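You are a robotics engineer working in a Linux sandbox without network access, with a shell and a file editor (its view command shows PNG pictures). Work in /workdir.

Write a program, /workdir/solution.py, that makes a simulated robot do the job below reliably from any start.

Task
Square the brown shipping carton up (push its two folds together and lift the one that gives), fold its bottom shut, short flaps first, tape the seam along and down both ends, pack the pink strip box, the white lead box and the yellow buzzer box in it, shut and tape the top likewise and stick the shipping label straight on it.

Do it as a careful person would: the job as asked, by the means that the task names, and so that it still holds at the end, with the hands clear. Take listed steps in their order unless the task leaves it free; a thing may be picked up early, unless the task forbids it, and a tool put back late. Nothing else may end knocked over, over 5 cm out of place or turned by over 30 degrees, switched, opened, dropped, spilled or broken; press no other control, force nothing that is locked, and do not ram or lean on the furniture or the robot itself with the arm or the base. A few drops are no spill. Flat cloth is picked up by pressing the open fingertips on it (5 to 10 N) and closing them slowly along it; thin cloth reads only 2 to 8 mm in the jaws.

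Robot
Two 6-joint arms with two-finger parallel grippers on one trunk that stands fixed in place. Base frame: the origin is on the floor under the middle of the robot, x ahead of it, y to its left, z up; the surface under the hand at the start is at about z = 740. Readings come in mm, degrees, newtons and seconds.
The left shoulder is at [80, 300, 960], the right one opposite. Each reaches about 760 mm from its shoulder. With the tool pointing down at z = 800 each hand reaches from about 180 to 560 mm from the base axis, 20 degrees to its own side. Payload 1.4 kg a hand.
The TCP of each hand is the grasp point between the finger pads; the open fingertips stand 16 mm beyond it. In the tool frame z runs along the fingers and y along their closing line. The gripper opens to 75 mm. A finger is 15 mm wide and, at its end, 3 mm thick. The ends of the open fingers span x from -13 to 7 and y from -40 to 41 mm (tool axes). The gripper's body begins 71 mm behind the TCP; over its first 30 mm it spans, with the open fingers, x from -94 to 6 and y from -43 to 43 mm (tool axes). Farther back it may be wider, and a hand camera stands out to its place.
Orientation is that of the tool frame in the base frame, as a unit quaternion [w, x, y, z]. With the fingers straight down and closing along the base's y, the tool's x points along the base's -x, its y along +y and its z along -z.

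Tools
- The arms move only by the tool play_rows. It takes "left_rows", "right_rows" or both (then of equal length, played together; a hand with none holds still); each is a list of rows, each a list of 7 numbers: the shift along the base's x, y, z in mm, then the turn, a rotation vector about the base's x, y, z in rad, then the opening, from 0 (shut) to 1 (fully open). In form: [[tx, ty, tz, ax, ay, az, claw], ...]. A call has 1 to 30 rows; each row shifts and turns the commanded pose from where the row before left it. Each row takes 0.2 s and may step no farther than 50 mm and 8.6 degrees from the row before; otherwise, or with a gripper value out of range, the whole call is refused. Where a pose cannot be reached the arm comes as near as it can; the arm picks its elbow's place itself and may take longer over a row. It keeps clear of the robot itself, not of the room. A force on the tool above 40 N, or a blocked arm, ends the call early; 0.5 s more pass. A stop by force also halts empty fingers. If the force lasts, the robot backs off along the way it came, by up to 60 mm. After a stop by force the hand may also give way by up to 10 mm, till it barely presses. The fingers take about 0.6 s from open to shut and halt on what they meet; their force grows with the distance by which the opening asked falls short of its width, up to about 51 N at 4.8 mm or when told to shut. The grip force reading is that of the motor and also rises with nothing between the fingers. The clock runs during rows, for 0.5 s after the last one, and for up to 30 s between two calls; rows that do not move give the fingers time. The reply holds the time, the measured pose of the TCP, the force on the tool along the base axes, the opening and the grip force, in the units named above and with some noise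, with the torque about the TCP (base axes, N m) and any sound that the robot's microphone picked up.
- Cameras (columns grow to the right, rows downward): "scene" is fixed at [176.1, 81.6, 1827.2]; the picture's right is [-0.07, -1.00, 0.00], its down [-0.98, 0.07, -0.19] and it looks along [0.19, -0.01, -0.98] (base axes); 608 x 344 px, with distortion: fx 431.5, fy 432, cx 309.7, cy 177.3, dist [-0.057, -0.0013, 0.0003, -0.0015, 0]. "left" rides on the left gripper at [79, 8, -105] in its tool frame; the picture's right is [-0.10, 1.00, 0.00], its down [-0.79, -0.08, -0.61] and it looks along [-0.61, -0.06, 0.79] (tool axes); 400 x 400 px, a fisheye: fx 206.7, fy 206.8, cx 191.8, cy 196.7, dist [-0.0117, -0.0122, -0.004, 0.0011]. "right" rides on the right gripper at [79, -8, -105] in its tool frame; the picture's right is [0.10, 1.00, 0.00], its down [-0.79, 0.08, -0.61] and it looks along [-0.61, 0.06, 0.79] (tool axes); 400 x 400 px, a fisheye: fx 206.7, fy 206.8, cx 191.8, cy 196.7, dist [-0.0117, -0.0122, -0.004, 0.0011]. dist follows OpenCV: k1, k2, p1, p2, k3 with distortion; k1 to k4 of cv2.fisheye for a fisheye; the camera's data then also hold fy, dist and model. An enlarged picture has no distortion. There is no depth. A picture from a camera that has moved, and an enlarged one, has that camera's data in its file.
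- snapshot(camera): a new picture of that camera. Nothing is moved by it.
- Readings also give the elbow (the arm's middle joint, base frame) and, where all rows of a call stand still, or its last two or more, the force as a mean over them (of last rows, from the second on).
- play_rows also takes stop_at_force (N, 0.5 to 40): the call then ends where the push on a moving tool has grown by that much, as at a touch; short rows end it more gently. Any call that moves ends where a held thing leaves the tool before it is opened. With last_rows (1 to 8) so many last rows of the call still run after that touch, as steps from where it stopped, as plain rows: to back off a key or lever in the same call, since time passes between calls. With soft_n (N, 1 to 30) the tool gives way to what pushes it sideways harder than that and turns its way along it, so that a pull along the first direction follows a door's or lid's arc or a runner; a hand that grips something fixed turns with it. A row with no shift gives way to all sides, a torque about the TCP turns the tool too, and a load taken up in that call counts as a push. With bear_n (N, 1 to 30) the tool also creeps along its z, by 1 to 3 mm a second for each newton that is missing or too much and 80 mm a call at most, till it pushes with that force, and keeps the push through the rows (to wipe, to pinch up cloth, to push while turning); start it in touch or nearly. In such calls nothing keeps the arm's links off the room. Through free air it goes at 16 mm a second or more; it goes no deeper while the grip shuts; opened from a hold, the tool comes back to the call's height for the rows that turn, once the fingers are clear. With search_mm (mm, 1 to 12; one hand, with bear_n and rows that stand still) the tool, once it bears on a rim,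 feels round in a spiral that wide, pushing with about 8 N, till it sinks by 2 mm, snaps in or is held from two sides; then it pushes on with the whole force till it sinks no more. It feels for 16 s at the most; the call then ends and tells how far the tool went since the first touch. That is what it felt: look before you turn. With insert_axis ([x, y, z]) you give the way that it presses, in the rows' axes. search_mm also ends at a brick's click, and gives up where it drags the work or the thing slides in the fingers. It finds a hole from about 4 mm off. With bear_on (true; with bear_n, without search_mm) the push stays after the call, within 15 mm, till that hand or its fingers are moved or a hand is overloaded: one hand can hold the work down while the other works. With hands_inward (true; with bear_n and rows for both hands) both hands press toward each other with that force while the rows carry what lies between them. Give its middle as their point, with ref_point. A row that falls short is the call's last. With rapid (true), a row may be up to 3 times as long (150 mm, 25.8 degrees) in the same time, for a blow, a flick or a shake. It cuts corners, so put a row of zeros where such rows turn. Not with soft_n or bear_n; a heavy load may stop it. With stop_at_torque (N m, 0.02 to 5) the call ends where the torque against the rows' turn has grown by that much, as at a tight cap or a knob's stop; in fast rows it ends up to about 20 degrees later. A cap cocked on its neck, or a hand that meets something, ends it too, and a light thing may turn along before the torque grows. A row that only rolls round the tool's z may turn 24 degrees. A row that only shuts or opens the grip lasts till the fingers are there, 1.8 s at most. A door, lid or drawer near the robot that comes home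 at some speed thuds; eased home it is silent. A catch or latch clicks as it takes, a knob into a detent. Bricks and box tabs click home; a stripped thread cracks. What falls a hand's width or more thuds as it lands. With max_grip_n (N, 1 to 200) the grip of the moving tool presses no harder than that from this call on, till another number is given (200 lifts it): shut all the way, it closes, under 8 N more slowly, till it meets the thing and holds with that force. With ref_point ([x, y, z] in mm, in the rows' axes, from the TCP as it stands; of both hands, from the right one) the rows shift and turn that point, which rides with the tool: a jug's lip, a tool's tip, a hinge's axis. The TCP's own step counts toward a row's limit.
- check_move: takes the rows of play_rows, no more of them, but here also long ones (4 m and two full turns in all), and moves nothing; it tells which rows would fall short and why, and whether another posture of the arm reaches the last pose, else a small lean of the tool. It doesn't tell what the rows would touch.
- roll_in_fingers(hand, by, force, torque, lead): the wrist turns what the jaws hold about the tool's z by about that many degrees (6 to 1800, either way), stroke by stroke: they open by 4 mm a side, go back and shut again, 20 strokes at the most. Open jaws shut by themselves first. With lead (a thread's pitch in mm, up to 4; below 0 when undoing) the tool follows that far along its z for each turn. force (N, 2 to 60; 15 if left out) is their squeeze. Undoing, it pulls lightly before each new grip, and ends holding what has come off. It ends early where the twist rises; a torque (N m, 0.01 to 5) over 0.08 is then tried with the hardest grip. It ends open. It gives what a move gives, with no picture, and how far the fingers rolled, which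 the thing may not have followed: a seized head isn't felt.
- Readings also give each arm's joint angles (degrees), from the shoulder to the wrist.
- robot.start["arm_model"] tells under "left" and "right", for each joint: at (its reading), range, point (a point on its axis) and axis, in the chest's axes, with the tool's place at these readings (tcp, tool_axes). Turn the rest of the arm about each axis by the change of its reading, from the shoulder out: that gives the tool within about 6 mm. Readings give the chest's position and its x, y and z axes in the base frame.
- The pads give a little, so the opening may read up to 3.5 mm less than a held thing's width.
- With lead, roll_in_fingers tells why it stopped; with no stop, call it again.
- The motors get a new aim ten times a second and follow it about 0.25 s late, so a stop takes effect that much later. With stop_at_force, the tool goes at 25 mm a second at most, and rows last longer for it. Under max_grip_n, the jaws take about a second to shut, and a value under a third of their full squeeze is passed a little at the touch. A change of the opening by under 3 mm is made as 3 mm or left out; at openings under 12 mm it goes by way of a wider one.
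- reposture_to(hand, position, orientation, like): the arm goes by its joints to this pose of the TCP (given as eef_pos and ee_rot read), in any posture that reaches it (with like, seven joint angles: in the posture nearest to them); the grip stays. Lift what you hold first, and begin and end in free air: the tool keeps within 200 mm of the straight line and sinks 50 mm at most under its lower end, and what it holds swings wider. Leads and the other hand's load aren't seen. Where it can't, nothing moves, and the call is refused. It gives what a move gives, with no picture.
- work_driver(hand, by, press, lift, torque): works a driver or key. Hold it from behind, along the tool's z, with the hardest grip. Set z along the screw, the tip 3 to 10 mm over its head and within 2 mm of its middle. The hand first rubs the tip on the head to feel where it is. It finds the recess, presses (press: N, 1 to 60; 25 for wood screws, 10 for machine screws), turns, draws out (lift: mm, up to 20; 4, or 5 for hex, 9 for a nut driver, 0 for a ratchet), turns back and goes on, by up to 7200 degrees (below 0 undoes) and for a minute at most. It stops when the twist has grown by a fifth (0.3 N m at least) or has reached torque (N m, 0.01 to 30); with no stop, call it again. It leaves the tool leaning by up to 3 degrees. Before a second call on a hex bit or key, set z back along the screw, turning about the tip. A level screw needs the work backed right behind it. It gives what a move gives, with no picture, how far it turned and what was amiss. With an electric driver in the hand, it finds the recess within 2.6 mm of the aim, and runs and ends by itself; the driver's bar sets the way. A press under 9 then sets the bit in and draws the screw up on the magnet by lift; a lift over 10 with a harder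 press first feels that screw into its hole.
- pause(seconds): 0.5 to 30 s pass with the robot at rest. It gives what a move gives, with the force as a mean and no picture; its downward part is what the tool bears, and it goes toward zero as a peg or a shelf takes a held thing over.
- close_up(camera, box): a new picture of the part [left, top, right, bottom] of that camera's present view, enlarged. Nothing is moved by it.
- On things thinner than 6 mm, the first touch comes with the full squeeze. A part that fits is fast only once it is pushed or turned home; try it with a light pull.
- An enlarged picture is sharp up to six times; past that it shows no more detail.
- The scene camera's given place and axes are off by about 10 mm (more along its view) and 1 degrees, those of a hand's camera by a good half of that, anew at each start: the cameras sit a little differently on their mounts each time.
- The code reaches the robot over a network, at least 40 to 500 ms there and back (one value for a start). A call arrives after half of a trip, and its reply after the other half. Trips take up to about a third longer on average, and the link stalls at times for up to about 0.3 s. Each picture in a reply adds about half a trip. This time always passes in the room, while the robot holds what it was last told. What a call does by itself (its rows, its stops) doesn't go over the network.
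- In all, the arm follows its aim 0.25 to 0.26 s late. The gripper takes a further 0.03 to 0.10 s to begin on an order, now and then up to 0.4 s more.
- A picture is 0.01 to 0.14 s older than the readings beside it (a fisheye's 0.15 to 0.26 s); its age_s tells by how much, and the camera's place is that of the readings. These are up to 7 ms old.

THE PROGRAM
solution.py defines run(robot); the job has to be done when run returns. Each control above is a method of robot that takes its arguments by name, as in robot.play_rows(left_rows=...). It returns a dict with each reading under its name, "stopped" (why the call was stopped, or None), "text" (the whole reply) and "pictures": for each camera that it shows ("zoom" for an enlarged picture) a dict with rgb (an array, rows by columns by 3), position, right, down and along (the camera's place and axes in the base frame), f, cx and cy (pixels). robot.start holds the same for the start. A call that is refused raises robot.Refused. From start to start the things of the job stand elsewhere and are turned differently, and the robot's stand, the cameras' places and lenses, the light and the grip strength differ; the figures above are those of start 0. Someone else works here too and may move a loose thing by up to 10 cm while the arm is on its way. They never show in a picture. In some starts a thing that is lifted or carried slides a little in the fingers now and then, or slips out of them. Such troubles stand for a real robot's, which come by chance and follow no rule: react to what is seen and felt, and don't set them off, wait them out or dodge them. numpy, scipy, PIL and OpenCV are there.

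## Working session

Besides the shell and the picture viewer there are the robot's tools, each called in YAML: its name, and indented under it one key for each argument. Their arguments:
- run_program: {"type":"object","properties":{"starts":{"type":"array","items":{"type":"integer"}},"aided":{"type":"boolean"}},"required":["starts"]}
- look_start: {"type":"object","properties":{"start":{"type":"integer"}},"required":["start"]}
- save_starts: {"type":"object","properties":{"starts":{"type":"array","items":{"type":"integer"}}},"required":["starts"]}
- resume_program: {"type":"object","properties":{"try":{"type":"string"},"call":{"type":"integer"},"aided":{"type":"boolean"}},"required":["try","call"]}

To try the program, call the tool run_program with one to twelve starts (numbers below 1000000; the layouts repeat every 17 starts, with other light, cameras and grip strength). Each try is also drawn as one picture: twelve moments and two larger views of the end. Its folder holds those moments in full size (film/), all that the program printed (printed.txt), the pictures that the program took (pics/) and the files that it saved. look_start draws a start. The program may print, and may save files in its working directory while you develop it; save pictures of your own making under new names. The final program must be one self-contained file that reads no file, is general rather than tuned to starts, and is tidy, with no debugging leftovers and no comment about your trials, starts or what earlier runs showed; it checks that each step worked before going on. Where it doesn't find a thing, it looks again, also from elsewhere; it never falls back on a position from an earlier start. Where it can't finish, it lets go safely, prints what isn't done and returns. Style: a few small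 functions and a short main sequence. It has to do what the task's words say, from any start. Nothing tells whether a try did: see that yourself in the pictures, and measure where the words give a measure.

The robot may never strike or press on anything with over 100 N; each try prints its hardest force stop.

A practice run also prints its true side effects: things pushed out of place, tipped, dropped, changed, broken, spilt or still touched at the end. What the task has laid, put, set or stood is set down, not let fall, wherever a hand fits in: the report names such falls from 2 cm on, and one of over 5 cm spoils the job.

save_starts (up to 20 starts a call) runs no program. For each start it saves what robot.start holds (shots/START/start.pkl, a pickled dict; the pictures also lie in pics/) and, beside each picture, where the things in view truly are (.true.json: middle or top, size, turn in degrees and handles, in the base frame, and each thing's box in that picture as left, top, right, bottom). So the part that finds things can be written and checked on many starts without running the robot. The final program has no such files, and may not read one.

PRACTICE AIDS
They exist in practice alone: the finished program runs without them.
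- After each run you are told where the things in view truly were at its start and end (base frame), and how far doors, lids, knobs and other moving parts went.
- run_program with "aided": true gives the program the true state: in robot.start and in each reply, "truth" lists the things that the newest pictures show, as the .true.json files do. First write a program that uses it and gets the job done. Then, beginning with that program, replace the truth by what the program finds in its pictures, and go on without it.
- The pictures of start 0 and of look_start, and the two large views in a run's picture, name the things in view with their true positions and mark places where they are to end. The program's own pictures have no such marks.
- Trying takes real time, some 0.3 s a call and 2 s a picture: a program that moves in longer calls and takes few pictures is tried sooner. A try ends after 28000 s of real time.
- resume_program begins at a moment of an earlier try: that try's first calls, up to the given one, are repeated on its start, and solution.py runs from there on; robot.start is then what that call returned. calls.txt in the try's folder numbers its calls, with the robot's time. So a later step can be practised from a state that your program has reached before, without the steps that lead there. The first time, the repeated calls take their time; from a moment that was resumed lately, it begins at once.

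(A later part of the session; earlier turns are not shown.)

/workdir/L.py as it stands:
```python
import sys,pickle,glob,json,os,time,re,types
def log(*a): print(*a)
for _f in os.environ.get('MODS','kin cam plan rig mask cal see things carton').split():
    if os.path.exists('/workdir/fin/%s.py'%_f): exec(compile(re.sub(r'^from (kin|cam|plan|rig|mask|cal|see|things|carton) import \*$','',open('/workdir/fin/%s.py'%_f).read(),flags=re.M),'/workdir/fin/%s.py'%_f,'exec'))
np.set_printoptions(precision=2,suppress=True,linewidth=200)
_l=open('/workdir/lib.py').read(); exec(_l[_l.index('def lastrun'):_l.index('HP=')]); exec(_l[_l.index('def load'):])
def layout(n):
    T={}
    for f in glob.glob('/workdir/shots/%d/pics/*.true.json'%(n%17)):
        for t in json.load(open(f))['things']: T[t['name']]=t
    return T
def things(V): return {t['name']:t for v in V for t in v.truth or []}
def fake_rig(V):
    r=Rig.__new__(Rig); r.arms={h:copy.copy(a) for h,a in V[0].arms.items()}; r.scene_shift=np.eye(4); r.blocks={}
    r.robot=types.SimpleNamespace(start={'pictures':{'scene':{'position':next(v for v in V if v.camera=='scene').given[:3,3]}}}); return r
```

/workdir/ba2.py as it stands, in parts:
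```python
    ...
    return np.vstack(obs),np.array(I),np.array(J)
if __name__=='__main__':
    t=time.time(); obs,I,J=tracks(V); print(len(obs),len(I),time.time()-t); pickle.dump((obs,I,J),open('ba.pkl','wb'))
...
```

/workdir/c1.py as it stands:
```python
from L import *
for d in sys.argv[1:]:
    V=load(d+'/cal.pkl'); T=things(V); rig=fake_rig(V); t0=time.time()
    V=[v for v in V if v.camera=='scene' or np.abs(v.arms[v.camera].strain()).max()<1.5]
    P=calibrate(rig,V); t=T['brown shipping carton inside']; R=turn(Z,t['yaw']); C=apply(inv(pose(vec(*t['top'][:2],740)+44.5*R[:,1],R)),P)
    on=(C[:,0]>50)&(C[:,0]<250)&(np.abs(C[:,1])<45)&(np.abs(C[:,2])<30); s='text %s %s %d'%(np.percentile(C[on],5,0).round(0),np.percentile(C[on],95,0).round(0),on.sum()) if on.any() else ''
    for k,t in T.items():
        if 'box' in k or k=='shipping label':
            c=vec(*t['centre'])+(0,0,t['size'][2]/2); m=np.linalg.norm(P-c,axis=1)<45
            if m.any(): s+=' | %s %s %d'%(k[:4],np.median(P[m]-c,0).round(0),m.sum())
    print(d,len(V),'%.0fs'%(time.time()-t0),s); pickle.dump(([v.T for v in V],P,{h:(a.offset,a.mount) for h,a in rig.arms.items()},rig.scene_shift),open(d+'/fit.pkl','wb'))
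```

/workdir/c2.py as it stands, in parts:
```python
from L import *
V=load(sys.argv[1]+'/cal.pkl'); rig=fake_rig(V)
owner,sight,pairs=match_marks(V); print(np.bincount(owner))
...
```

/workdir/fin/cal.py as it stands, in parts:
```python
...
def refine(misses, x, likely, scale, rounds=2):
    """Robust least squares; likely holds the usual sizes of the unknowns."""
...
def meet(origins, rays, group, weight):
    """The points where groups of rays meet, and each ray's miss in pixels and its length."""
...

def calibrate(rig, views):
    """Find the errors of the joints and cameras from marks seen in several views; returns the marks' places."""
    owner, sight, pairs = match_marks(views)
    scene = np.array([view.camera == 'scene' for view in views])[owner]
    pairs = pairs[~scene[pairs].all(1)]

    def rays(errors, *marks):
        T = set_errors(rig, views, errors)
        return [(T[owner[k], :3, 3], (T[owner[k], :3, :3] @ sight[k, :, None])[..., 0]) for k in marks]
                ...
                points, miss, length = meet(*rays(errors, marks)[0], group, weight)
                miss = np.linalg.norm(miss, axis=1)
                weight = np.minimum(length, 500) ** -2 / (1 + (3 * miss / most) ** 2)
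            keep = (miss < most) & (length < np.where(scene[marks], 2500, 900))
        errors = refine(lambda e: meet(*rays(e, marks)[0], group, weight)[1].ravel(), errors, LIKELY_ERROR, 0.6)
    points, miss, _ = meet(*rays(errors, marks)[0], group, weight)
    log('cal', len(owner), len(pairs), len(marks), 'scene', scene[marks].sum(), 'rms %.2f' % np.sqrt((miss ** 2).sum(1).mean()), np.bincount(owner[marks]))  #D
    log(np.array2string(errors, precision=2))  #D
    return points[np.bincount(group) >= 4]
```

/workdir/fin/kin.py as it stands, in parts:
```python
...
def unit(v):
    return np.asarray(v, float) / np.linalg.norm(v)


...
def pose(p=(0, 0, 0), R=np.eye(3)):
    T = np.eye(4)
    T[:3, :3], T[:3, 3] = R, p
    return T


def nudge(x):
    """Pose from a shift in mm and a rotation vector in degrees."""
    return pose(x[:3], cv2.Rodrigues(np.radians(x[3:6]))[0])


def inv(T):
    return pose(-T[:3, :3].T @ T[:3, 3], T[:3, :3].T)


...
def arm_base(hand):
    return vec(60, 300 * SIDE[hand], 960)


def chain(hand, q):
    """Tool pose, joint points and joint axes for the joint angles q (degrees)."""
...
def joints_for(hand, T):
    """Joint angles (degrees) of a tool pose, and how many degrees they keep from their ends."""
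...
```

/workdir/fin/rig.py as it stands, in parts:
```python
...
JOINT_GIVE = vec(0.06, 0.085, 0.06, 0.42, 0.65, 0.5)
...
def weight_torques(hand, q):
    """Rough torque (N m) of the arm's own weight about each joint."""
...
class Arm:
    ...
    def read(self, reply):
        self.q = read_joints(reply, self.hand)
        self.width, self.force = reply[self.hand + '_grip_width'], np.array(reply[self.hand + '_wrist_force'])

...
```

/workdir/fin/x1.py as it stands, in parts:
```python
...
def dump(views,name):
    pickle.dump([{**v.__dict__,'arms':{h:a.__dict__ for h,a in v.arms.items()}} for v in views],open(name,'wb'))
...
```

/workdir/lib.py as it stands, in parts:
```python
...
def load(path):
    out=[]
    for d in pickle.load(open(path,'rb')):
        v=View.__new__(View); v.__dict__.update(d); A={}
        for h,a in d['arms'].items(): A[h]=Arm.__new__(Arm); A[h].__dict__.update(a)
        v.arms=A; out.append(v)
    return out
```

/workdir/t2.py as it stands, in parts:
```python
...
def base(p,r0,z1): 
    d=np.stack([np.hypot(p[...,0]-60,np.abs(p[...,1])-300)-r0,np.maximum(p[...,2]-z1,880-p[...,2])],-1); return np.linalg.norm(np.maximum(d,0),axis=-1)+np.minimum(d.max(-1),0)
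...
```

run_program:
  starts: [2,3,7,9,10,13,15,16]
  aided: true

```text
start 2: the program ran to its end; ended at 99 s after 88 calls; force stops 0; side effects: none; picture: runs/098_start2/film.png
truly, at the start (base frame, mm): pink strip box middle [428.0, 278.0, 758.0], turned 28.0 degrees; brown shipping carton inside top [414.0, -21.0, 818.0], turned -72.0 degrees; white lead box middle [602.0, 291.0, 759.0], turned 30.0 degrees; yellow buzzer box middle [696.0, 48.0, 757.0], turned 9.0 degrees; shipping label middle [652.0, -299.0, 815.0], turned -115.0 degrees; brown shipping carton front bottom flap middle [372.0, -35.0, 742.0], turned to 0.0 degrees (shut 90.0, open 0.0); brown shipping carton left bottom flap middle [365.0, 0.0, 748.0], turned to 0.0 degrees (shut 90.0, open 0.0); brown shipping carton back bottom flap middle [418.0, -178.0, 751.0], turned to 0.0 degrees (shut 90.0, open 0.0); brown shipping carton left wall middle [446.0, 26.0, 748.0], turned to 2.0 degrees (shut 90.0, open 0.0); brown shipping carton back wall middle [502.0, -150.0, 751.0], turned to 178.0 degrees (shut 90.0, open 0.0); brown shipping carton front top flap middle [541.0, 19.0, 742.0], turned to 0.0 degrees (shut 90.0, open 0.0); brown shipping carton left top flap middle [527.0, 52.0, 748.0], turned to 0.0 degrees (shut 90.0, open 0.0); brown shipping carton back top flap middle [587.0, -123.0, 751.0], turned to 0.0 degrees (shut 90.0, open 0.0)
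truly, at the end (base frame, mm): brown shipping carton middle [456.0, -8.0, 742.0], turned -72.0 degrees; pink strip box middle [428.0, 278.0, 758.0], turned 28.0 degrees; brown shipping carton inside top [414.0, -21.0, 818.0], turned -72.0 degrees; white lead box middle [602.0, 291.0, 759.0], turned 30.0 degrees; yellow buzzer box middle [696.0, 48.0, 757.0], turned 9.0 degrees; shipping label middle [652.0, -299.0, 815.0], turned -115.0 degrees; brown shipping carton back bottom flap middle [418.0, -178.0, 751.0], turned to 0.0 degrees (shut 90.0, open 0.0); brown shipping carton back wall middle [502.0, -150.0, 751.0], turned to 178.0 degrees (shut 90.0, open 0.0)
truly, parts that move: brown shipping carton front bottom flap turns from 90 (shut) to 0 (open) degrees: 0 at the start, 0 to 0 on the way, 0 at the end; brown shipping carton left bottom flap turns from 90 (shut) to 0 (open) degrees: 0 at the start, 0 to 0 on the way, 0 at the end; brown shipping carton back bottom flap turns from 90 (shut) to 0 (open) degrees: 0 at the start, 0 to 0 on the way, 0 at the end; brown shipping carton left wall turns from 90 (shut) to 0 (open) degrees: 2 at the start, 2 to 2 on the way, 2 at the end; brown shipping carton back wall turns from 90 (shut) to 0 (open) degrees: 178 at the start, 178 to 178 on the way, 178 at the end; brown shipping carton front top flap turns from 90 (shut) to 0 (open) degrees: 0 at the start, 0 to 0 on the way, 0 at the end; brown shipping carton left top flap turns from 90 (shut) to 0 (open) degrees: 0 at the start, 0 to 0 on the way, 0 at the end; brown shipping carton back top flap turns from 90 (shut) to 0 (open) degrees: 0 at the start, 0 to 0 on the way, 0 at the end

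start 3: the program ran to its end; ended at 103 s after 88 calls; force stops 0; side effects: none; picture: runs/098_start3/film.png
truly, at the start (base frame, mm): brown shipping carton middle [473.0, 3.0, 742.0], turned -68.0 degrees; pink strip box middle [478.0, 205.0, 758.0], turned -170.0 degrees; brown shipping carton inside top [432.0, -14.0, 818.0], turned -68.0 degrees; white lead box middle [465.0, 385.0, 759.0], turned 92.0 degrees; yellow buzzer box middle [602.0, 216.0, 757.0], turned -68.0 degrees; shipping label middle [712.0, -279.0, 815.0], turned -95.0 degrees; brown shipping carton left bottom flap middle [381.0, 3.0, 748.0], turned to 0.0 degrees (shut 90.0, open 0.0); brown shipping carton front bottom flap middle [391.0, -31.0, 742.0], turned to 0.0 degrees (shut 90.0, open 0.0); brown shipping carton back bottom flap middle [449.0, -169.0, 751.0], turned to 0.0 degrees (shut 90.0, open 0.0); brown shipping carton left wall middle [460.0, 36.0, 748.0], turned to 2.0 degrees (shut 90.0, open 0.0); brown shipping carton left top flap middle [538.0, 68.0, 748.0], turned to 0.0 degrees (shut 90.0, open 0.0); brown shipping carton back wall middle [531.0, -135.0, 751.0], turned to 178.0 degrees (shut 90.0, open 0.0); brown shipping carton front top flap middle [555.0, 37.0, 742.0], turned to 0.0 degrees (shut 90.0, open 0.0); brown shipping carton back top flap middle [613.0, -101.0, 751.0], turned to 0.0 degrees (shut 90.0, open 0.0)
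truly, at the end (base frame, mm): brown shipping carton middle [473.0, 3.0, 742.0], turned -68.0 degrees; pink strip box middle [478.0, 205.0, 758.0], turned -170.0 degrees; brown shipping carton inside top [432.0, -14.0, 818.0], turned -68.0 degrees; white lead box middle [465.0, 385.0, 759.0], turned 92.0 degrees; yellow buzzer box middle [602.0, 216.0, 757.0], turned -68.0 degrees; shipping label middle [712.0, -279.0, 815.0], turned -95.0 degrees; brown shipping carton right bottom flap middle [466.0, -200.0, 744.0], turned to -0.0 degrees (shut 90.0, open 0.0); brown shipping carton back bottom flap middle [449.0, -169.0, 751.0], turned to 0.0 degrees (shut 90.0, open 0.0); red tape gun middle [552.0, -467.0, 769.0], turned 10.0 degrees; brown shipping carton back wall middle [531.0, -135.0, 751.0], turned to 178.0 degrees (shut 90.0, open 0.0)
truly, parts that move: brown shipping carton left bottom flap turns from 90 (shut) to 0 (open) degrees: 0 at the start, 0 to 0 on the way, 0 at the end; brown shipping carton front bottom flap turns from 90 (shut) to 0 (open) degrees: 0 at the start, 0 to 0 on the way, 0 at the end; brown shipping carton back bottom flap turns from 90 (shut) to 0 (open) degrees: 0 at the start, 0 to 0 on the way, 0 at the end; brown shipping carton left wall turns from 90 (shut) to 0 (open) degrees: 2 at the start, 2 to 2 on the way, 2 at the end; brown shipping carton left top flap turns from 90 (shut) to 0 (open) degrees: 0 at the start, 0 to 0 on the way, 0 at the end; brown shipping carton back wall turns from 90 (shut) to 0 (open) degrees: 178 at the start, 178 to 178 on the way, 178 at the end; brown shipping carton front top flap turns from 90 (shut) to 0 (open) degrees: 0 at the start, 0 to 0 on the way, 0 at the end; brown shipping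 carton back top flap turns from 90 (shut) to 0 (open) degrees: 0 at the start, 0 to 0 on the way, 0 at the end

start 7: the program ran to its end; ended at 121 s after 88 calls; force stops 0; side effects: none; picture: runs/098_start7/film.png
truly, at the start (base frame, mm): brown shipping carton middle [300.0, 84.0, 742.0], turned -70.0 degrees; pink strip box middle [428.0, 331.0, 758.0], turned -49.0 degrees; brown shipping carton inside top [259.0, 68.0, 818.0], turned -70.0 degrees; white lead box middle [260.0, 283.0, 759.0], turned -154.0 degrees; yellow buzzer box middle [570.0, -63.0, 757.0], turned -151.0 degrees; shipping label middle [524.0, -335.0, 815.0], turned -85.0 degrees; brown shipping carton left top flap middle [368.0, 146.0, 748.0], turned to 0.0 degrees (shut 90.0, open 0.0); brown shipping carton left wall middle [288.0, 116.0, 748.0], turned to 2.0 degrees (shut 90.0, open 0.0); brown shipping carton front top flap middle [384.0, 114.0, 742.0], turned to 0.0 degrees (shut 90.0, open 0.0); red tape gun middle [381.0, -492.0, 769.0], turned 3.0 degrees; brown shipping carton left bottom flap middle [209.0, 87.0, 748.0], turned to 0.0 degrees (shut 90.0, open 0.0); brown shipping carton front bottom flap middle [217.0, 53.0, 742.0], turned to 0.0 degrees (shut 90.0, open 0.0); brown shipping carton back top flap middle [436.0, -26.0, 751.0], turned to 0.0 degrees (shut 90.0, open 0.0); brown shipping carton back wall middle [353.0, -57.0, 751.0], turned to 178.0 degrees (shut 90.0, open 0.0); label feeder middle [550.0, -333.0, 777.0], turned -85.0 degrees; brown shipping carton back bottom flap middle [269.0, -88.0, 751.0], turned to 0.0 degrees (shut 90.0, open 0.0)
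truly, at the end (base frame, mm): brown shipping carton middle [300.0, 84.0, 742.0], turned -70.0 degrees; pink strip box middle [428.0, 331.0, 758.0], turned -49.0 degrees; brown shipping carton inside top [259.0, 68.0, 818.0], turned -70.0 degrees; white lead box middle [260.0, 283.0, 759.0], turned -154.0 degrees; yellow buzzer box middle [570.0, -63.0, 757.0], turned -151.0 degrees; shipping label middle [524.0, -335.0, 815.0], turned -85.0 degrees; red tape gun middle [381.0, -492.0, 769.0], turned 3.0 degrees; label feeder middle [550.0, -333.0, 777.0], turned -85.0 degrees; brown shipping carton left top flap middle [368.0, 146.0, 748.0], turned to 0.0 degrees (shut 90.0, open 0.0); brown shipping carton right bottom flap middle [285.0, -119.0, 744.0], turned to -0.0 degrees (shut 90.0, open 0.0); brown shipping carton left wall middle [288.0, 116.0, 748.0], turned to 2.0 degrees (shut 90.0, open 0.0); brown shipping carton front top flap middle [384.0, 114.0, 742.0], turned to 0.0 degrees (shut 90.0, open 0.0); brown shipping carton back bottom flap middle [269.0, -88.0, 751.0], turned to 0.0 degrees (shut 90.0, open 0.0); brown shipping carton right wall middle [365.0, -90.0, 744.0], turned to 2.0 degrees (shut 90.0, open 0.0); brown shipping carton left bottom flap middle [209.0, 87.0, 748.0], turned to 0.0 degrees (shut 90.0, open 0.0); brown shipping carton back wall middle [353.0, -57.0, 751.0], turned to 178.0 degrees (shut 90.0, open 0.0)
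truly, parts that move: brown shipping carton left top flap turns from 90 (shut) to 0 (open) degrees: 0 at the start, 0 to 0 on the way, 0 at the end; brown shipping carton left wall turns from 90 (shut) to 0 (open) degrees: 2 at the start, 2 to 2 on the way, 2 at the end; brown shipping carton front top flap turns from 90 (shut) to 0 (open) degrees: 0 at the start, 0 to 0 on the way, 0 at the end; brown shipping carton left bottom flap turns from 90 (shut) to 0 (open) degrees: 0 at the start, 0 to 0 on the way, 0 at the end; brown shipping carton front bottom flap turns from 90 (shut) to 0 (open) degrees: 0 at the start, 0 to 0 on the way, 0 at the end; brown shipping carton back top flap turns from 90 (shut) to 0 (open) degrees: 0 at the start, 0 to 0 on the way, 0 at the end; brown shipping carton back wall turns from 90 (shut) to 0 (open) degrees: 178 at the start, 178 to 178 on the way, 178 at the end; brown shipping carton back bottom flap turns from 90 (shut) to 0 (open) degrees: 0 at the start, 0 to 0 on the way, 0 at the end

start 9: the program ran to its end; ended at 110 s after 88 calls; force stops 0; side effects: none; picture: runs/098_start9/film.png
truly, at the start (base frame, mm): brown shipping carton middle [339.0, -27.0, 742.0], turned -94.0 degrees; pink strip box middle [303.0, 176.0, 758.0], turned -9.0 degrees; brown shipping carton inside top [295.0, -24.0, 818.0], turned -94.0 degrees; white lead box middle [240.0, 327.0, 759.0], turned -108.0 degrees; yellow buzzer box middle [400.0, 366.0, 757.0], turned 80.0 degrees; shipping label middle [544.0, -361.0, 815.0], turned -96.0 degrees; brown shipping carton back wall middle [329.0, -177.0, 751.0], turned to 178.0 degrees (shut 90.0, open 0.0); brown shipping carton back bottom flap middle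 [241.0, -171.0, 751.0], turned to 0.0 degrees (shut 90.0, open 0.0); brown shipping carton front bottom flap middle [251.0, -21.0, 742.0], turned to 0.0 degrees (shut 90.0, open 0.0); brown shipping carton left wall middle [342.0, 8.0, 748.0], turned to 2.0 degrees (shut 90.0, open 0.0); brown shipping carton left bottom flap middle [257.0, 14.0, 748.0], turned to 0.0 degrees (shut 90.0, open 0.0); brown shipping carton right wall middle [327.0, -212.0, 744.0], turned to 2.0 degrees (shut 90.0, open 0.0); brown shipping carton right bottom flap middle [242.0, -206.0, 744.0], turned to -0.0 degrees (shut 90.0, open 0.0); brown shipping carton back top flap middle [418.0, -183.0, 751.0], turned to 0.0 degrees (shut 90.0, open 0.0); brown shipping carton front top flap middle [428.0, -33.0, 742.0], turned to 0.0 degrees (shut 90.0, open 0.0); brown shipping carton left top flap middle [427.0, 2.0, 748.0], turned to 0.0 degrees (shut 90.0, open 0.0)
truly, at the end (base frame, mm): brown shipping carton middle [339.0, -27.0, 742.0], turned -94.0 degrees; pink strip box middle [303.0, 176.0, 758.0], turned -9.0 degrees; brown shipping carton inside top [295.0, -24.0, 818.0], turned -94.0 degrees; white lead box middle [240.0, 327.0, 759.0], turned -108.0 degrees; yellow buzzer box middle [400.0, 366.0, 757.0], turned 80.0 degrees; shipping label middle [544.0, -361.0, 815.0], turned -96.0 degrees; red tape gun middle [331.0, -492.0, 769.0], turned 25.0 degrees; brown shipping carton right wall middle [327.0, -212.0, 744.0], turned to 2.0 degrees (shut 90.0, open 0.0); brown shipping carton right bottom flap middle [242.0, -206.0, 744.0], turned to -0.0 degrees (shut 90.0, open 0.0); brown shipping carton back wall middle [329.0, -177.0, 751.0], turned to 178.0 degrees (shut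 90.0, open 0.0); brown shipping carton right top flap middle [412.0, -218.0, 744.0], turned to -0.0 degrees (shut 90.0, open 0.0); brown shipping carton back bottom flap middle [241.0, -171.0, 751.0], turned to 0.0 degrees (shut 90.0, open 0.0); brown shipping carton back top flap middle [418.0, -183.0, 751.0], turned to 0.0 degrees (shut 90.0, open 0.0); label feeder middle [570.0, -364.0, 777.0], turned -96.0 degrees
truly, parts that move: brown shipping carton back wall turns from 90 (shut) to 0 (open) degrees: 178 at the start, 178 to 178 on the way, 178 at the end; brown shipping carton back bottom flap turns from 90 (shut) to 0 (open) degrees: 0 at the start, 0 to 0 on the way, 0 at the end; brown shipping carton front bottom flap turns from 90 (shut) to 0 (open) degrees: 0 at the start, 0 to 0 on the way, 0 at the end; brown shipping carton left wall turns from 90 (shut) to 0 (open) degrees: 2 at the start, 2 to 2 on the way, 2 at the end; brown shipping carton left bottom flap turns from 90 (shut) to 0 (open) degrees: 0 at the start, 0 to 0 on the way, 0 at the end; brown shipping carton right wall turns from 90 (shut) to 0 (open) degrees: 2 at the start, 2 to 2 on the way, 2 at the end; brown shipping carton right bottom flap turns from 90 (shut) to 0 (open) degrees: -0 at the start, -0 to -0 on the way, -0 at the end; brown shipping carton back top flap turns from 90 (shut) to 0 (open) degrees: 0 at the start, 0 to 0 on the way, 0 at the end

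start 10: the program ran to its end; ended at 100 s after 88 calls; force stops 0; side effects: none; picture: runs/098_start10/film.png
truly, at the start (base frame, mm): brown shipping carton middle [445.0, 8.0, 742.0], turned -76.0 degrees; pink strip box middle [524.0, 225.0, 758.0], turned -31.0 degrees; brown shipping carton inside top [401.0, -2.0, 818.0], turned -76.0 degrees; white lead box middle [431.0, 377.0, 759.0], turned -73.0 degrees; yellow buzzer box middle [580.0, 341.0, 757.0], turned -178.0 degrees; shipping label middle [695.0, -282.0, 815.0], turned -94.0 degrees; brown shipping carton front bottom flap middle [358.0, -12.0, 742.0], turned to 0.0 degrees (shut 90.0, open 0.0); brown shipping carton left bottom flap middle [354.0, 23.0, 748.0], turned to 0.0 degrees (shut 90.0, open 0.0); brown shipping carton back bottom flap middle [394.0, -158.0, 751.0], turned to 0.0 degrees (shut 90.0, open 0.0); brown shipping carton left wall middle [436.0, 43.0, 748.0], turned to 2.0 degrees (shut 90.0, open 0.0); brown shipping carton back wall middle [480.0, -137.0, 751.0], turned to 178.0 degrees (shut 90.0, open 0.0); brown shipping carton front top flap middle [531.0, 29.0, 742.0], turned to 0.0 degrees (shut 90.0, open 0.0); brown shipping carton left top flap middle [519.0, 63.0, 748.0], turned to 0.0 degrees (shut 90.0, open 0.0); brown shipping carton back top flap middle [566.0, -116.0, 751.0], turned to 0.0 degrees (shut 90.0, open 0.0); red tape gun middle [464.0, -455.0, 769.0], turned 13.0 degrees
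truly, at the end (base frame, mm): brown shipping carton middle [445.0, 8.0, 742.0], turned -76.0 degrees; pink strip box middle [524.0, 225.0, 758.0], turned -31.0 degrees; brown shipping carton inside top [401.0, -2.0, 818.0], turned -76.0 degrees; white lead box middle [431.0, 377.0, 759.0], turned -73.0 degrees; yellow buzzer box middle [580.0, 341.0, 757.0], turned -178.0 degrees; shipping label middle [695.0, -282.0, 815.0], turned -94.0 degrees; red tape gun middle [464.0, -455.0, 769.0], turned 13.0 degrees; brown shipping carton right bottom flap middle [406.0, -191.0, 744.0], turned to -0.0 degrees (shut 90.0, open 0.0); brown shipping carton back bottom flap middle [394.0, -158.0, 751.0], turned to 0.0 degrees (shut 90.0, open 0.0); brown shipping carton back wall middle [480.0, -137.0, 751.0], turned to 178.0 degrees (shut 90.0, open 0.0)
truly, parts that move: brown shipping carton front bottom flap turns from 90 (shut) to 0 (open) degrees: 0 at the start, 0 to 0 on the way, 0 at the end; brown shipping carton left bottom flap turns from 90 (shut) to 0 (open) degrees: 0 at the start, 0 to 0 on the way, 0 at the end; brown shipping carton back bottom flap turns from 90 (shut) to 0 (open) degrees: 0 at the start, 0 to 0 on the way, 0 at the end; brown shipping carton left wall turns from 90 (shut) to 0 (open) degrees: 2 at the start, 2 to 2 on the way, 2 at the end; brown shipping carton back wall turns from 90 (shut) to 0 (open) degrees: 178 at the start, 178 to 178 on the way, 178 at the end; brown shipping carton front top flap turns from 90 (shut) to 0 (open) degrees: 0 at the start, 0 to 0 on the way, 0 at the end; brown shipping carton left top flap turns from 90 (shut) to 0 (open) degrees: 0 at the start, 0 to 0 on the way, 0 at the end; brown shipping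 carton back top flap turns from 90 (shut) to 0 (open) degrees: 0 at the start, 0 to 0 on the way, 0 at the end

start 13: the program ran to its end; ended at 129 s after 88 calls; force stops 0; side effects: none; picture: runs/098_start13/film.png
truly, at the start (base frame, mm): brown shipping carton middle [261.0, -80.0, 742.0], turned -80.0 degrees; pink strip box middle [332.0, 186.0, 758.0], turned 36.0 degrees; brown shipping carton inside top [217.0, -88.0, 818.0], turned -80.0 degrees; white lead box middle [229.0, 336.0, 759.0], turned 129.0 degrees; yellow buzzer box middle [455.0, 149.0, 757.0], turned -12.0 degrees; shipping label middle [543.0, -408.0, 815.0], turned -66.0 degrees; brown shipping carton back top flap middle [375.0, -212.0, 751.0], turned to 0.0 degrees (shut 90.0, open 0.0); brown shipping carton back wall middle [287.0, -228.0, 751.0], turned to 178.0 degrees (shut 90.0, open 0.0); brown shipping carton left top flap middle [338.0, -30.0, 748.0], turned to 0.0 degrees (shut 90.0, open 0.0); brown shipping carton front top flap middle [348.0, -64.0, 742.0], turned to 0.0 degrees (shut 90.0, open 0.0); brown shipping carton back bottom flap middle [200.0, -243.0, 751.0], turned to 0.0 degrees (shut 90.0, open 0.0); brown shipping carton left wall middle [254.0, -46.0, 748.0], turned to 2.0 degrees (shut 90.0, open 0.0); brown shipping carton front bottom flap middle [173.0, -96.0, 742.0], turned to 0.0 degrees (shut 90.0, open 0.0); brown shipping carton left bottom flap middle [171.0, -61.0, 748.0], turned to 0.0 degrees (shut 90.0, open 0.0); red tape gun middle [323.0, -478.0, 769.0], turned 3.0 degrees; label feeder middle [567.0, -397.0, 777.0], turned -66.0 degrees
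truly, at the end (base frame, mm): brown shipping carton middle [261.0, -80.0, 742.0], turned -80.0 degrees; pink strip box middle [332.0, 186.0, 758.0], turned 36.0 degrees; brown shipping carton inside top [217.0, -88.0, 818.0], turned -80.0 degrees; white lead box middle [229.0, 336.0, 759.0], turned 129.0 degrees; yellow buzzer box middle [455.0, 149.0, 757.0], turned -12.0 degrees; shipping label middle [543.0, -408.0, 815.0], turned -66.0 degrees; red tape gun middle [323.0, -478.0, 769.0], turned 3.0 degrees; brown shipping carton back wall middle [287.0, -228.0, 751.0], turned to 178.0 degrees (shut 90.0, open 0.0); brown shipping carton back bottom flap middle [200.0, -243.0, 751.0], turned to 0.0 degrees (shut 90.0, open 0.0); brown shipping carton back top flap middle [375.0, -212.0, 751.0], turned to 0.0 degrees (shut 90.0, open 0.0); label feeder middle [567.0, -397.0, 777.0], turned -66.0 degrees; brown shipping carton front bottom flap middle [173.0, -96.0, 742.0], turned to 0.0 degrees (shut 90.0, open 0.0); brown shipping carton front top flap middle [348.0, -64.0, 742.0], turned to 0.0 degrees (shut 90.0, open 0.0); brown shipping carton left wall middle [254.0, -46.0, 748.0], turned to 2.0 degrees (shut 90.0, open 0.0); brown shipping carton left bottom flap middle [171.0, -61.0, 748.0], turned to 0.0 degrees (shut 90.0, open 0.0); brown shipping carton left top flap middle [338.0, -30.0, 748.0], turned to 0.0 degrees (shut 90.0, open 0.0)
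truly, parts that move: brown shipping carton back top flap turns from 90 (shut) to 0 (open) degrees: 0 at the start, 0 to 0 on the way, 0 at the end; brown shipping carton back wall turns from 90 (shut) to 0 (open) degrees: 178 at the start, 178 to 178 on the way, 178 at the end; brown shipping carton left top flap turns from 90 (shut) to 0 (open) degrees: 0 at the start, 0 to 0 on the way, 0 at the end; brown shipping carton front top flap turns from 90 (shut) to 0 (open) degrees: 0 at the start, 0 to 0 on the way, 0 at the end; brown shipping carton back bottom flap turns from 90 (shut) to 0 (open) degrees: 0 at the start, 0 to 0 on the way, 0 at the end; brown shipping carton left wall turns from 90 (shut) to 0 (open) degrees: 2 at the start, 2 to 2 on the way, 2 at the end; brown shipping carton front bottom flap turns from 90 (shut) to 0 (open) degrees: 0 at the start, 0 to 0 on the way, 0 at the end; brown shipping carton left bottom flap turns from 90 (shut) to 0 (open) degrees: 0 at the start, 0 to 0 on the way, 0 at the end

start 15: the program ran to its end; ended at 117 s after 88 calls; force stops 0; side effects: none; picture: runs/098_start15/film.png
truly, at the start (base frame, mm): pink strip box middle [366.0, 252.0, 758.0], turned 144.0 degrees; brown shipping carton inside top [311.0, 31.0, 818.0], turned -122.0 degrees; white lead box middle [220.0, 367.0, 759.0], turned -120.0 degrees; yellow buzzer box middle [423.0, 382.0, 757.0], turned 95.0 degrees; shipping label middle [460.0, -293.0, 815.0], turned -90.0 degrees; brown shipping carton back bottom flap middle [195.0, -73.0, 751.0], turned to 0.0 degrees (shut 90.0, open 0.0); brown shipping carton back wall middle [271.0, -120.0, 751.0], turned to 178.0 degrees (shut 90.0, open 0.0);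 brown shipping carton front bottom flap middle [273.0, 54.0, 742.0], turned to 0.0 degrees (shut 90.0, open 0.0); brown shipping carton left bottom flap middle [295.0, 82.0, 748.0], turned to 0.0 degrees (shut 90.0, open 0.0); brown shipping carton left wall middle [367.0, 38.0, 748.0], turned to 2.0 degrees (shut 90.0, open 0.0); brown shipping carton back top flap middle [346.0, -166.0, 751.0], turned to 0.0 degrees (shut 90.0, open 0.0); brown shipping carton front top flap middle [425.0, -39.0, 742.0], turned to 0.0 degrees (shut 90.0, open 0.0); brown shipping carton left top flap middle [440.0, -7.0, 748.0], turned to 0.0 degrees (shut 90.0, open 0.0); label feeder middle [486.0, -293.0, 777.0], turned -90.0 degrees; leaflet middle [694.0, -5.0, 873.0], turned -87.0 degrees
truly, at the end (base frame, mm): brown shipping carton middle [349.0, 8.0, 742.0], turned -122.0 degrees; pink strip box middle [366.0, 252.0, 758.0], turned 144.0 degrees; brown shipping carton inside top [311.0, 31.0, 818.0], turned -122.0 degrees; white lead box middle [220.0, 367.0, 759.0], turned -120.0 degrees; yellow buzzer box middle [423.0, 382.0, 757.0], turned 95.0 degrees; shipping label middle [460.0, -293.0, 815.0], turned -90.0 degrees; red tape gun middle [344.0, -436.0, 769.0], turned -2.0 degrees; label feeder middle [486.0, -293.0, 777.0], turned -90.0 degrees; brown shipping carton right top flap middle [325.0, -194.0, 744.0], turned to -0.0 degrees (shut 90.0, open 0.0); brown shipping carton back top flap middle [346.0, -166.0, 751.0], turned to 0.0 degrees (shut 90.0, open 0.0); brown shipping carton right wall middle [252.0, -150.0, 744.0], turned to 2.0 degrees (shut 90.0, open 0.0); brown shipping carton back wall middle [271.0, -120.0, 751.0], turned to 178.0 degrees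 (shut 90.0, open 0.0); brown shipping carton left bottom flap middle [295.0, 82.0, 748.0], turned to 0.0 degrees (shut 90.0, open 0.0); brown shipping carton front bottom flap middle [273.0, 54.0, 742.0], turned to 0.0 degrees (shut 90.0, open 0.0); brown shipping carton back bottom flap middle [195.0, -73.0, 751.0], turned to 0.0 degrees (shut 90.0, open 0.0); brown shipping carton left wall middle [367.0, 38.0, 748.0], turned to 2.0 degrees (shut 90.0, open 0.0)
truly, parts that move: brown shipping carton back bottom flap turns from 90 (shut) to 0 (open) degrees: 0 at the start, 0 to 0 on the way, 0 at the end; brown shipping carton back wall turns from 90 (shut) to 0 (open) degrees: 178 at the start, 178 to 178 on the way, 178 at the end; brown shipping carton front bottom flap turns from 90 (shut) to 0 (open) degrees: 0 at the start, 0 to 0 on the way, 0 at the end; brown shipping carton left bottom flap turns from 90 (shut) to 0 (open) degrees: 0 at the start, 0 to 0 on the way, 0 at the end; brown shipping carton left wall turns from 90 (shut) to 0 (open) degrees: 2 at the start, 2 to 2 on the way, 2 at the end; brown shipping carton back top flap turns from 90 (shut) to 0 (open) degrees: 0 at the start, 0 to 0 on the way, 0 at the end; brown shipping carton front top flap turns from 90 (shut) to 0 (open) degrees: 0 at the start, 0 to 0 on the way, 0 at the end; brown shipping carton left top flap turns from 90 (shut) to 0 (open) degrees: 0 at the start, 0 to 0 on the way, 0 at the end

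start 16: the program ran to its end; ended at 111 s after 88 calls; force stops 0; side effects: none; picture: runs/098_start16/film.png
truly, at the start (base frame, mm): pink strip box middle [240.0, 113.0, 758.0], turned -9.0 degrees; brown shipping carton inside top [403.0, -188.0, 818.0], turned -177.0 degrees; white lead box middle [399.0, 237.0, 759.0], turned 1.0 degrees; yellow buzzer box middle [512.0, 153.0, 757.0], turned 44.0 degrees; shipping label middle [455.0, -450.0, 815.0], turned -90.0 degrees; brown shipping carton back wall middle [255.0, -240.0, 751.0], turned to 178.0 degrees (shut 90.0, open 0.0); brown shipping carton back top flap middle [259.0, -329.0, 751.0], turned to 0.0 degrees (shut 90.0, open 0.0); brown shipping carton back bottom flap middle [251.0, -151.0, 751.0], turned to 0.0 degrees (shut 90.0, open 0.0); brown shipping carton left wall middle [440.0, -231.0, 748.0], turned to 2.0 degrees (shut 90.0, open 0.0); brown shipping carton front top flap middle [409.0, -322.0, 742.0], turned to 0.0 degrees (shut 90.0, open 0.0); brown shipping carton front bottom flap middle [401.0, -144.0, 742.0], turned to 0.0 degrees (shut 90.0, open 0.0); brown shipping carton left top flap middle [444.0, -316.0, 748.0], turned to 0.0 degrees (shut 90.0, open 0.0); brown shipping carton left bottom flap middle [436.0, -147.0, 748.0], turned to 0.0 degrees (shut 90.0, open 0.0); label feeder middle [481.0, -450.0, 777.0], turned -90.0 degrees; red tape gun middle [344.0, -576.0, 769.0], turned 10.0 degrees; leaflet middle [669.0, -130.0, 873.0], turned -90.0 degrees
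truly, at the end (base frame, mm): pink strip box middle [240.0, 113.0, 758.0], turned -9.0 degrees; brown shipping carton inside top [403.0, -188.0, 818.0], turned -177.0 degrees; white lead box middle [399.0, 237.0, 759.0], turned 1.0 degrees; yellow buzzer box middle [512.0, 153.0, 757.0], turned 44.0 degrees; shipping label middle [455.0, -450.0, 815.0], turned -90.0 degrees; brown shipping carton back top flap middle [259.0, -329.0, 751.0], turned to 0.0 degrees (shut 90.0, open 0.0); brown shipping carton back wall middle [255.0, -240.0, 751.0], turned to 178.0 degrees (shut 90.0, open 0.0); brown shipping carton front top flap middle [409.0, -322.0, 742.0], turned to 0.0 degrees (shut 90.0, open 0.0); brown shipping carton left top flap middle [444.0, -316.0, 748.0], turned to 0.0 degrees (shut 90.0, open 0.0); label feeder middle [481.0, -450.0, 777.0], turned -90.0 degrees; brown shipping carton left wall middle [440.0, -231.0, 748.0], turned to 2.0 degrees (shut 90.0, open 0.0); red tape gun middle [344.0, -576.0, 769.0], turned 10.0 degrees; brown shipping carton back bottom flap middle [251.0, -151.0, 751.0], turned to 0.0 degrees (shut 90.0, open 0.0); brown shipping carton right bottom flap middle [216.0, -157.0, 744.0], turned to -0.0 degrees (shut 90.0, open 0.0); brown shipping carton front bottom flap middle [401.0, -144.0, 742.0], turned to 0.0 degrees (shut 90.0, open 0.0); brown shipping carton left bottom flap middle [436.0, -147.0, 748.0], turned to 0.0 degrees (shut 90.0, open 0.0)
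truly, parts that move: brown shipping carton back wall turns from 90 (shut) to 0 (open) degrees: 178 at the start, 178 to 178 on the way, 178 at the end; brown shipping carton back top flap turns from 90 (shut) to 0 (open) degrees: 0 at the start, 0 to 0 on the way, 0 at the end; brown shipping carton back bottom flap turns from 90 (shut) to 0 (open) degrees: 0 at the start, 0 to 0 on the way, 0 at the end; brown shipping carton left wall turns from 90 (shut) to 0 (open) degrees: 2 at the start, 2 to 2 on the way, 2 at the end; brown shipping carton front top flap turns from 90 (shut) to 0 (open) degrees: 0 at the start, 0 to 0 on the way, 0 at the end; brown shipping carton front bottom flap turns from 90 (shut) to 0 (open) degrees: 0 at the start, 0 to 0 on the way, 0 at the end; brown shipping carton left top flap turns from 90 (shut) to 0 (open) degrees: 0 at the start, 0 to 0 on the way, 0 at the end; brown shipping carton left bottom flap turns from 90 (shut) to 0 (open) degrees: 0 at the start, 0 to 0 on the way, 0 at the end
```

```bash
cd /workdir; for r in runs/098_*; do echo $r $(cat $r/log.txt); done; python3 c1.py runs/098_* | grep -v '^cal'
```

```text
runs/098_start10 100.3
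runs/098_start13 129.2
runs/098_start15 117.2
runs/098_start16 110.6
runs/098_start2 99.5
runs/098_start3 102.8
runs/098_start7 121.2
runs/098_start9 110.4
[  1.58   0.18   0.18   2.5    1.44  -0.28   1.87   6.25   3.02  -0.47   0.51   0.27   1.8   -0.65   0.71  -2.96   0.87   1.7    1.3    2.71   0.16   0.25  -0.17  -0.26  -0.4    3.85 -14.29   0.48
   1.7    1.94]
runs/098_start10 32 11s text [ 61. -15.   4.] [204.  27.   6.] 45 | pink [-10.  23.  -5.] 13 | whit [  4. -12.  -4.] 3 | yell [-33.  10.  -7.] 7
[  0.27  -0.62   0.07   2.63   0.38   1.88  -0.76  -2.33  -2.18  -0.36   0.03   0.11   1.02  -0.96   0.32   0.55  -0.81  -4.41   8.58  -1.33 -11.27   0.38   0.42  -0.34  -1.71   8.86  16.12  -0.37
  -1.53   0.86]
runs/098_start13 30 9s text [86. -5. 10.] [188.  15.  15.] 19 | pink [-15.  11.   1.] 13 | yell [-15.  11.  -1.] 12
[ 1.84 -0.39 -0.19  1.67 -3.59  1.12  0.42 -4.68  0.73 -0.66 -0.18  0.    0.75 -1.    0.25 -0.88  0.19 -3.18 -2.49 10.96  4.8  -0.55 -0.51 -0.39  4.71  2.34 -5.59  0.8  -0.25  1.3 ]
runs/098_start15 31 10s text [77.  5. 13.] [216.  20.  16.] 19 | pink [-3. -5.  1.] 27 | ship [10. 16.  1.] 12
[ 2.93 -0.1  -0.39  3.54 -0.78  3.32  2.24 -1.36 -2.15  0.69  0.1   0.2   3.   -1.16 -0.1  -3.58 -0.49 -0.44  2.   -1.35 -2.12  0.06  0.64  0.31 31.47 -4.87 -1.78  0.1  -0.57  1.87]
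runs/098_start16 32 10s text [ 67. -24.  12.] [120.   7.  15.] 6 | pink [ 4. 12.  2.] 13 | whit [-12.  18.   1.] 26 | yell [-9. 20.  0.] 18
[ 2.15 -0.26  0.38  4.95 -0.07  0.5  -1.25  0.27  2.    0.58 -0.05  0.08  2.61 -1.1   0.4  -0.91 -0.07 -2.04 -5.12  2.    6.81 -0.01 -0.13  0.09 -4.05  3.02 11.98 -0.92  0.62  2.2 ]
runs/098_start2 31 9s text [ 61. -20.  10.] [191.  15.  12.] 29 | pink [-23.  20.   1.] 18 | whit [-34.  12.  -0.] 1
[ -2.13  -1.18   0.64  -1.92   0.75   2.64  -0.51   6.93  -9.09  -0.41  -0.11   0.04  -1.77  -0.61   0.13   3.25   0.06   1.76  -0.3    1.15  -1.28  -0.19   0.21   0.25  12.71   0.53 -25.13   0.16
  -0.05  -2.06]
runs/098_start3 31 10s text [ 77. -32.  11.] [225.  11.  14.] 63 | pink [  4. -20.  -1.] 10 | whit [-10.  -3.   0.] 2 | yell [ 7. 21. -2.] 1
[-0.37 -0.73  0.14  0.65  1.57 -2.36  2.56  1.92 -0.12 -0.24  1.02  0.61  0.92 -0.83  0.28 -0.42 -1.41 -2.19  9.49  8.49 13.92 -0.12 -0.19 -0.82  9.86 -0.94  2.32 -0.23  0.18  0.06]
runs/098_start7 32 10s text [ 83. -22.  12.] [219.  18.  13.] 60 | pink [ 8. -8. -2.] 10 | whit [9. 6. 1.] 8 | yell [-10.  -5.  -3.] 17 | ship [16. 17. -0.] 11
[ 2.88 -0.31  0.03  0.87 -1.07  0.1   3.43 -0.76 -0.14 -0.2   0.39  0.16  2.02 -0.94  0.47 -6.17  1.16  1.48  3.93  6.95 -3.68  0.74 -0.1  -0.26 53.55 19.57 -3.72  0.27  1.22  1.77]
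runs/098_start9 32 11s text [68. -6. 11.] [187.  35.  15.] 28 | pink [-1. 14.  1.] 32 | yell [-15.   9.  -1.] 2
```

```bash
cd /workdir; cat > c3.py <<'E'
from L import *
N=60
def tool_of(a,p):
    h,q0=a.hand,a.q; tau=a.tau
    q=q0+p[:6]+(JOINT_GIVE+p[18:24])*tau+p[24:30]*np.tanh(tau/.05)+p[30:36]*np.sign(a.dq)+p[36:42]*q0/57.3+p[42:48]*np.cos(np.radians(q0))
    T,P,A=chain(h,q); B=pose(arm_base(h)); T=T.copy()
    T[:3,3]+=p[54]*unit(P[2]-P[1])+p[55]*unit(P[3]-P[2])+p[56]*unit(P[4]-P[3])+p[57]*A[1]
    return B@nudge(p[48:54])@inv(B)@T
PRI=np.tile(np.r_[[3]*6,[4]*3,[.6]*3,[1]*6,[.3]*6,[.5]*6,[.5]*6,[1]*12,[8]*3,[1]*3,[3]*6],2)
def active(mode): return np.tile(np.r_[np.ones(12),np.zeros(6),['g' in mode]*6,['b' in mode]*6,['f' in mode]*6,['s' in mode]*6,['c' in mode]*6,['B' in mode]*3,['T' in mode]*2,0,['L' in mode]*4,0,0],2)>0
def prep(d):
    if os.path.exists(d+'/tr.pkl'): return pickle.load(open(d+'/tr.pkl','rb'))
    V=load(d+'/cal.pkl'); rig=fake_rig(V); import inspect
    src=open('fin/cal.py').read(); src=src[src.index('def calibrate'):].replace('return points[np.bincount(group) >= 4]','return owner[marks],sight[marks],group,weight,errors'); ns=dict(globals()); ns['log']=lambda *a:0; exec(src,ns)
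    r=ns['calibrate'](rig,V); o=(r,[(v.camera,v.given,v.T,{k:v.arms[v.camera].__dict__[k] for k in('hand','q','sent')} if v.camera!='scene' else None) for v in V]); pickle.dump(o,open(d+'/tr.pkl','wb')); return o
class Fit:
    def __init__(s,d):
        (own,sight,group,w,err),V=prep(d); ok=np.array([v[0]!='scene' for v in V])[own]; ok&=np.bincount(group,ok)[group]>=3
        s.own,s.sight,s.w,s.group=own[ok],sight[ok],w[ok],np.unique(group[ok],return_inverse=True)[1]; s.A=[]
        for c,g,T,a in V:
            if a: a=types.SimpleNamespace(**a); a.tau=weight_torques(c,a.q); a.dq=joints_for(c,a.sent)[0]-a.q; a.M=inv(chain(c,a.q)[0])@g
            s.A.append(a)
        s.p0=np.zeros(2*N); s.p0[:12]=err[:12]; s.p0[N:N+12]=err[12:24]
    def res(s,p):
        T=np.array([np.eye(4) if a is None else tool_of(a,pp)@a.M@nudge(pp[6:12]) for a in s.A for pp in [p[:N] if a is None or a.hand=='left' else p[N:]]])
        return meet(T[s.own,:3,3],(T[s.own,:3,:3]@s.sight[:,:,None])[...,0],s.group,s.w)
    def solve(s,mode,base=None):
        act=active(mode); base=np.zeros(2*N) if base is None else base
        def full(x): p=base.copy(); p[act]+=x; return p
        x=refine(lambda x:s.res(full(x))[1].ravel(),s.p0[act],PRI[act],.6,3); p=full(x); return p,np.sqrt((s.res(p)[1]**2).sum(1).mean())
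if __name__=='__main__':
    F=[Fit(d) for d in sorted(glob.glob('runs/098_*'))]
    for mode in sys.argv[1:]:
        R=[f.solve(mode) for f in F]; P=np.array([r[0] for r in R]).reshape(-1,10,6); print(mode,np.array([r[1] for r in R]))
        for k,n in enumerate('off mount - give backl fric scale cos base link'.split()):
            if np.abs(P[:,k]).sum(): print('   ',n,'mean',P[:,k].mean(0),'sd',P[:,k].std(0))
        print('    common slew',P[:,0,0].reshape(-1,2).mean(1))
E
time python3 c3.py - g B BT L s c b f gf
```

```text
- [0.77 0.75 0.74 0.78 0.72 0.79 0.79 0.71]
    off mean [ 1.23 -0.63  0.21  0.24 -0.12 -0.04] sd [1.54 0.37 0.28 2.84 1.24 2.15]
    mount mean [ 1.66  2.27 -0.02 -0.02  0.11  0.01] sd [3.65 4.22 5.81 0.43 0.38 0.35]
    common slew [ 1.68  0.58  1.36  2.97  2.42 -1.95  0.3   2.53]
g [0.73 0.67 0.72 0.75 0.66 0.75 0.71 0.67]
    off mean [ 1.22 -0.23 -0.1   0.11 -0.13 -0.03] sd [1.54 0.58 0.4  2.75 1.23 2.18]
    mount mean [1.64 2.15 0.48 0.01 0.12 0.  ] sd [3.61 3.98 5.88 0.43 0.37 0.37]
    give mean [ 0.   -0.02  0.04  0.14 -0.07 -0.29] sd [0.   0.03 0.04 0.06 0.27 0.17]
    common slew [ 1.51  0.64  1.35  2.97  2.37 -1.97  0.25  2.67]
B [0.73 0.68 0.73 0.76 0.71 0.78 0.67 0.7 ]
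    off mean [ 0.97 -0.64  0.23  0.29 -0.12 -0.03] sd [1.15 0.25 0.28 2.9  1.24 2.21]
    mount mean [ 1.7   2.41  0.09 -0.02  0.11  0.  ] sd [3.5  4.19 5.88 0.42 0.37 0.33]
    base mean [-0. -0.  0.  0.  0.  0.] sd [2.43 2.52 1.65 0.   0.   0.  ]
    common slew [ 1.13  0.38  1.18  2.22  1.95 -1.42  0.34  1.98]
BT [0.71 0.66 0.72 0.75 0.71 0.78 0.65 0.66]
    off mean [ 0.95 -0.65  0.24  0.28 -0.13 -0.02] sd [1.14 0.4  0.31 2.95 1.24 2.22]
    mount mean [ 1.78  2.31  0.1  -0.03  0.11 -0.01] sd [3.51 3.99 5.92 0.39 0.37 0.33]
    base mean [-0.   -0.    0.    0.1  -0.03  0.  ] sd [2.38 2.12 1.21 0.18 0.29 0.  ]
    common slew [ 1.18  0.38  1.17  2.21  1.94 -1.42  0.3   1.83]
L [0.72 0.67 0.71 0.73 0.69 0.74 0.67 0.65]
    off mean [ 1.27 -0.61  0.14  0.31 -0.12 -0.06] sd [1.61 0.31 0.27 2.83 1.24 2.15]
    mount mean [ 1.65  1.96 -0.2  -0.03  0.12  0.01] sd [3.61 4.23 5.74 0.44 0.37 0.34]
    link mean [ 1.62  0.3  -0.12  0.21  0.    0.  ] sd [1.9  1.76 1.04 0.84 0.   0.  ]
    common slew [ 1.63  0.81  1.38  3.12  2.42 -2.18  0.25  2.69]
s [0.7  0.64 0.7  0.72 0.63 0.73 0.68 0.69]
    off mean [ 1.2  -0.14  0.2   0.16 -0.13 -0.01] sd [1.47 0.68 0.78 2.77 1.23 2.17]
    mount mean [ 1.81  2.7  -0.28 -0.03  0.11 -0.02] sd [3.51 4.1  5.86 0.44 0.37 0.36]
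    scale mean [-0.01 -0.35 -0.11 -0.01  0.13  0.06] sd [0.09 0.24 0.18 0.12 0.11 0.05]
    common slew [ 1.36  0.64  1.28  2.81  2.39 -1.81  0.25  2.71]
c [0.7  0.67 0.63 0.69 0.65 0.71 0.69 0.67]
    off mean [ 1.24 -0.79  0.3   0.15 -0.2  -0.  ] sd [1.6  0.38 0.39 2.75 1.25 2.13]
    mount mean [ 1.77  2.21 -0.29 -0.    0.11 -0.02] sd [3.49 3.93 5.84 0.41 0.36 0.37]
    cos mean [-0.02  0.11 -0.    0.07  0.09 -0.02] sd [0.35 0.55 0.1  0.16 0.18 0.16]
    common slew [ 1.58  0.7   1.35  2.95  2.47 -2.1   0.27  2.73]
b [0.69 0.62 0.68 0.72 0.66 0.71 0.69 0.68]
    off mean [ 1.22 -0.56  0.28 -0.06 -0.12 -0.04] sd [1.55 0.35 0.29 2.76 1.24 2.12]
    mount mean [ 1.68  2.14  0.02 -0.01  0.11 -0.01] sd [3.66 4.19 5.87 0.44 0.38 0.36]
    backl mean [ 0.   -0.02  0.01  0.24  0.03 -0.12] sd [0.   0.01 0.01 0.11 0.04 0.06]
    common slew [ 1.69  0.57  1.34  2.99  2.4  -1.99  0.28  2.5 ]
f [0.67 0.59 0.58 0.61 0.58 0.64 0.64 0.64]
    off mean [ 1.23 -0.44  0.18  0.11 -0.12 -0.02] sd [1.55 0.42 0.31 2.75 1.24 2.12]
    mount mean [ 1.91  2.28 -0.86 -0.08  0.1  -0.03] sd [3.48 4.13 5.9  0.44 0.37 0.34]
    fric mean [-0.06 -0.05  0.03 -0.01 -0.04 -0.05] sd [0.03 0.03 0.04 0.05 0.03 0.06]
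    common slew [ 1.72  0.53  1.31  2.92  2.48 -1.97  0.31  2.55]
gf [0.58 0.54 0.57 0.58 0.53 0.6  0.56 0.58]
    off mean [ 1.22 -0.05  0.09 -0.   -0.12 -0.02] sd [1.5  0.54 0.53 2.6  1.23 2.15]
    mount mean [ 1.86  1.63 -0.02 -0.07  0.11 -0.02] sd [3.51 3.95 6.08 0.44 0.37 0.34]
    give mean [ 0.   -0.02 -0.03  0.16 -0.07 -0.15] sd [0.   0.03 0.08 0.17 0.22 0.15]
    fric mean [-0.07 -0.05  0.04  0.02 -0.07 -0.08] sd [0.03 0.06 0.08 0.1  0.04 0.05]
    common slew [ 1.52  0.63  1.3   2.86  2.44 -1.84  0.21  2.63]
real	1m55.717s
user	3m9.937s
sys	0m8.501s
```

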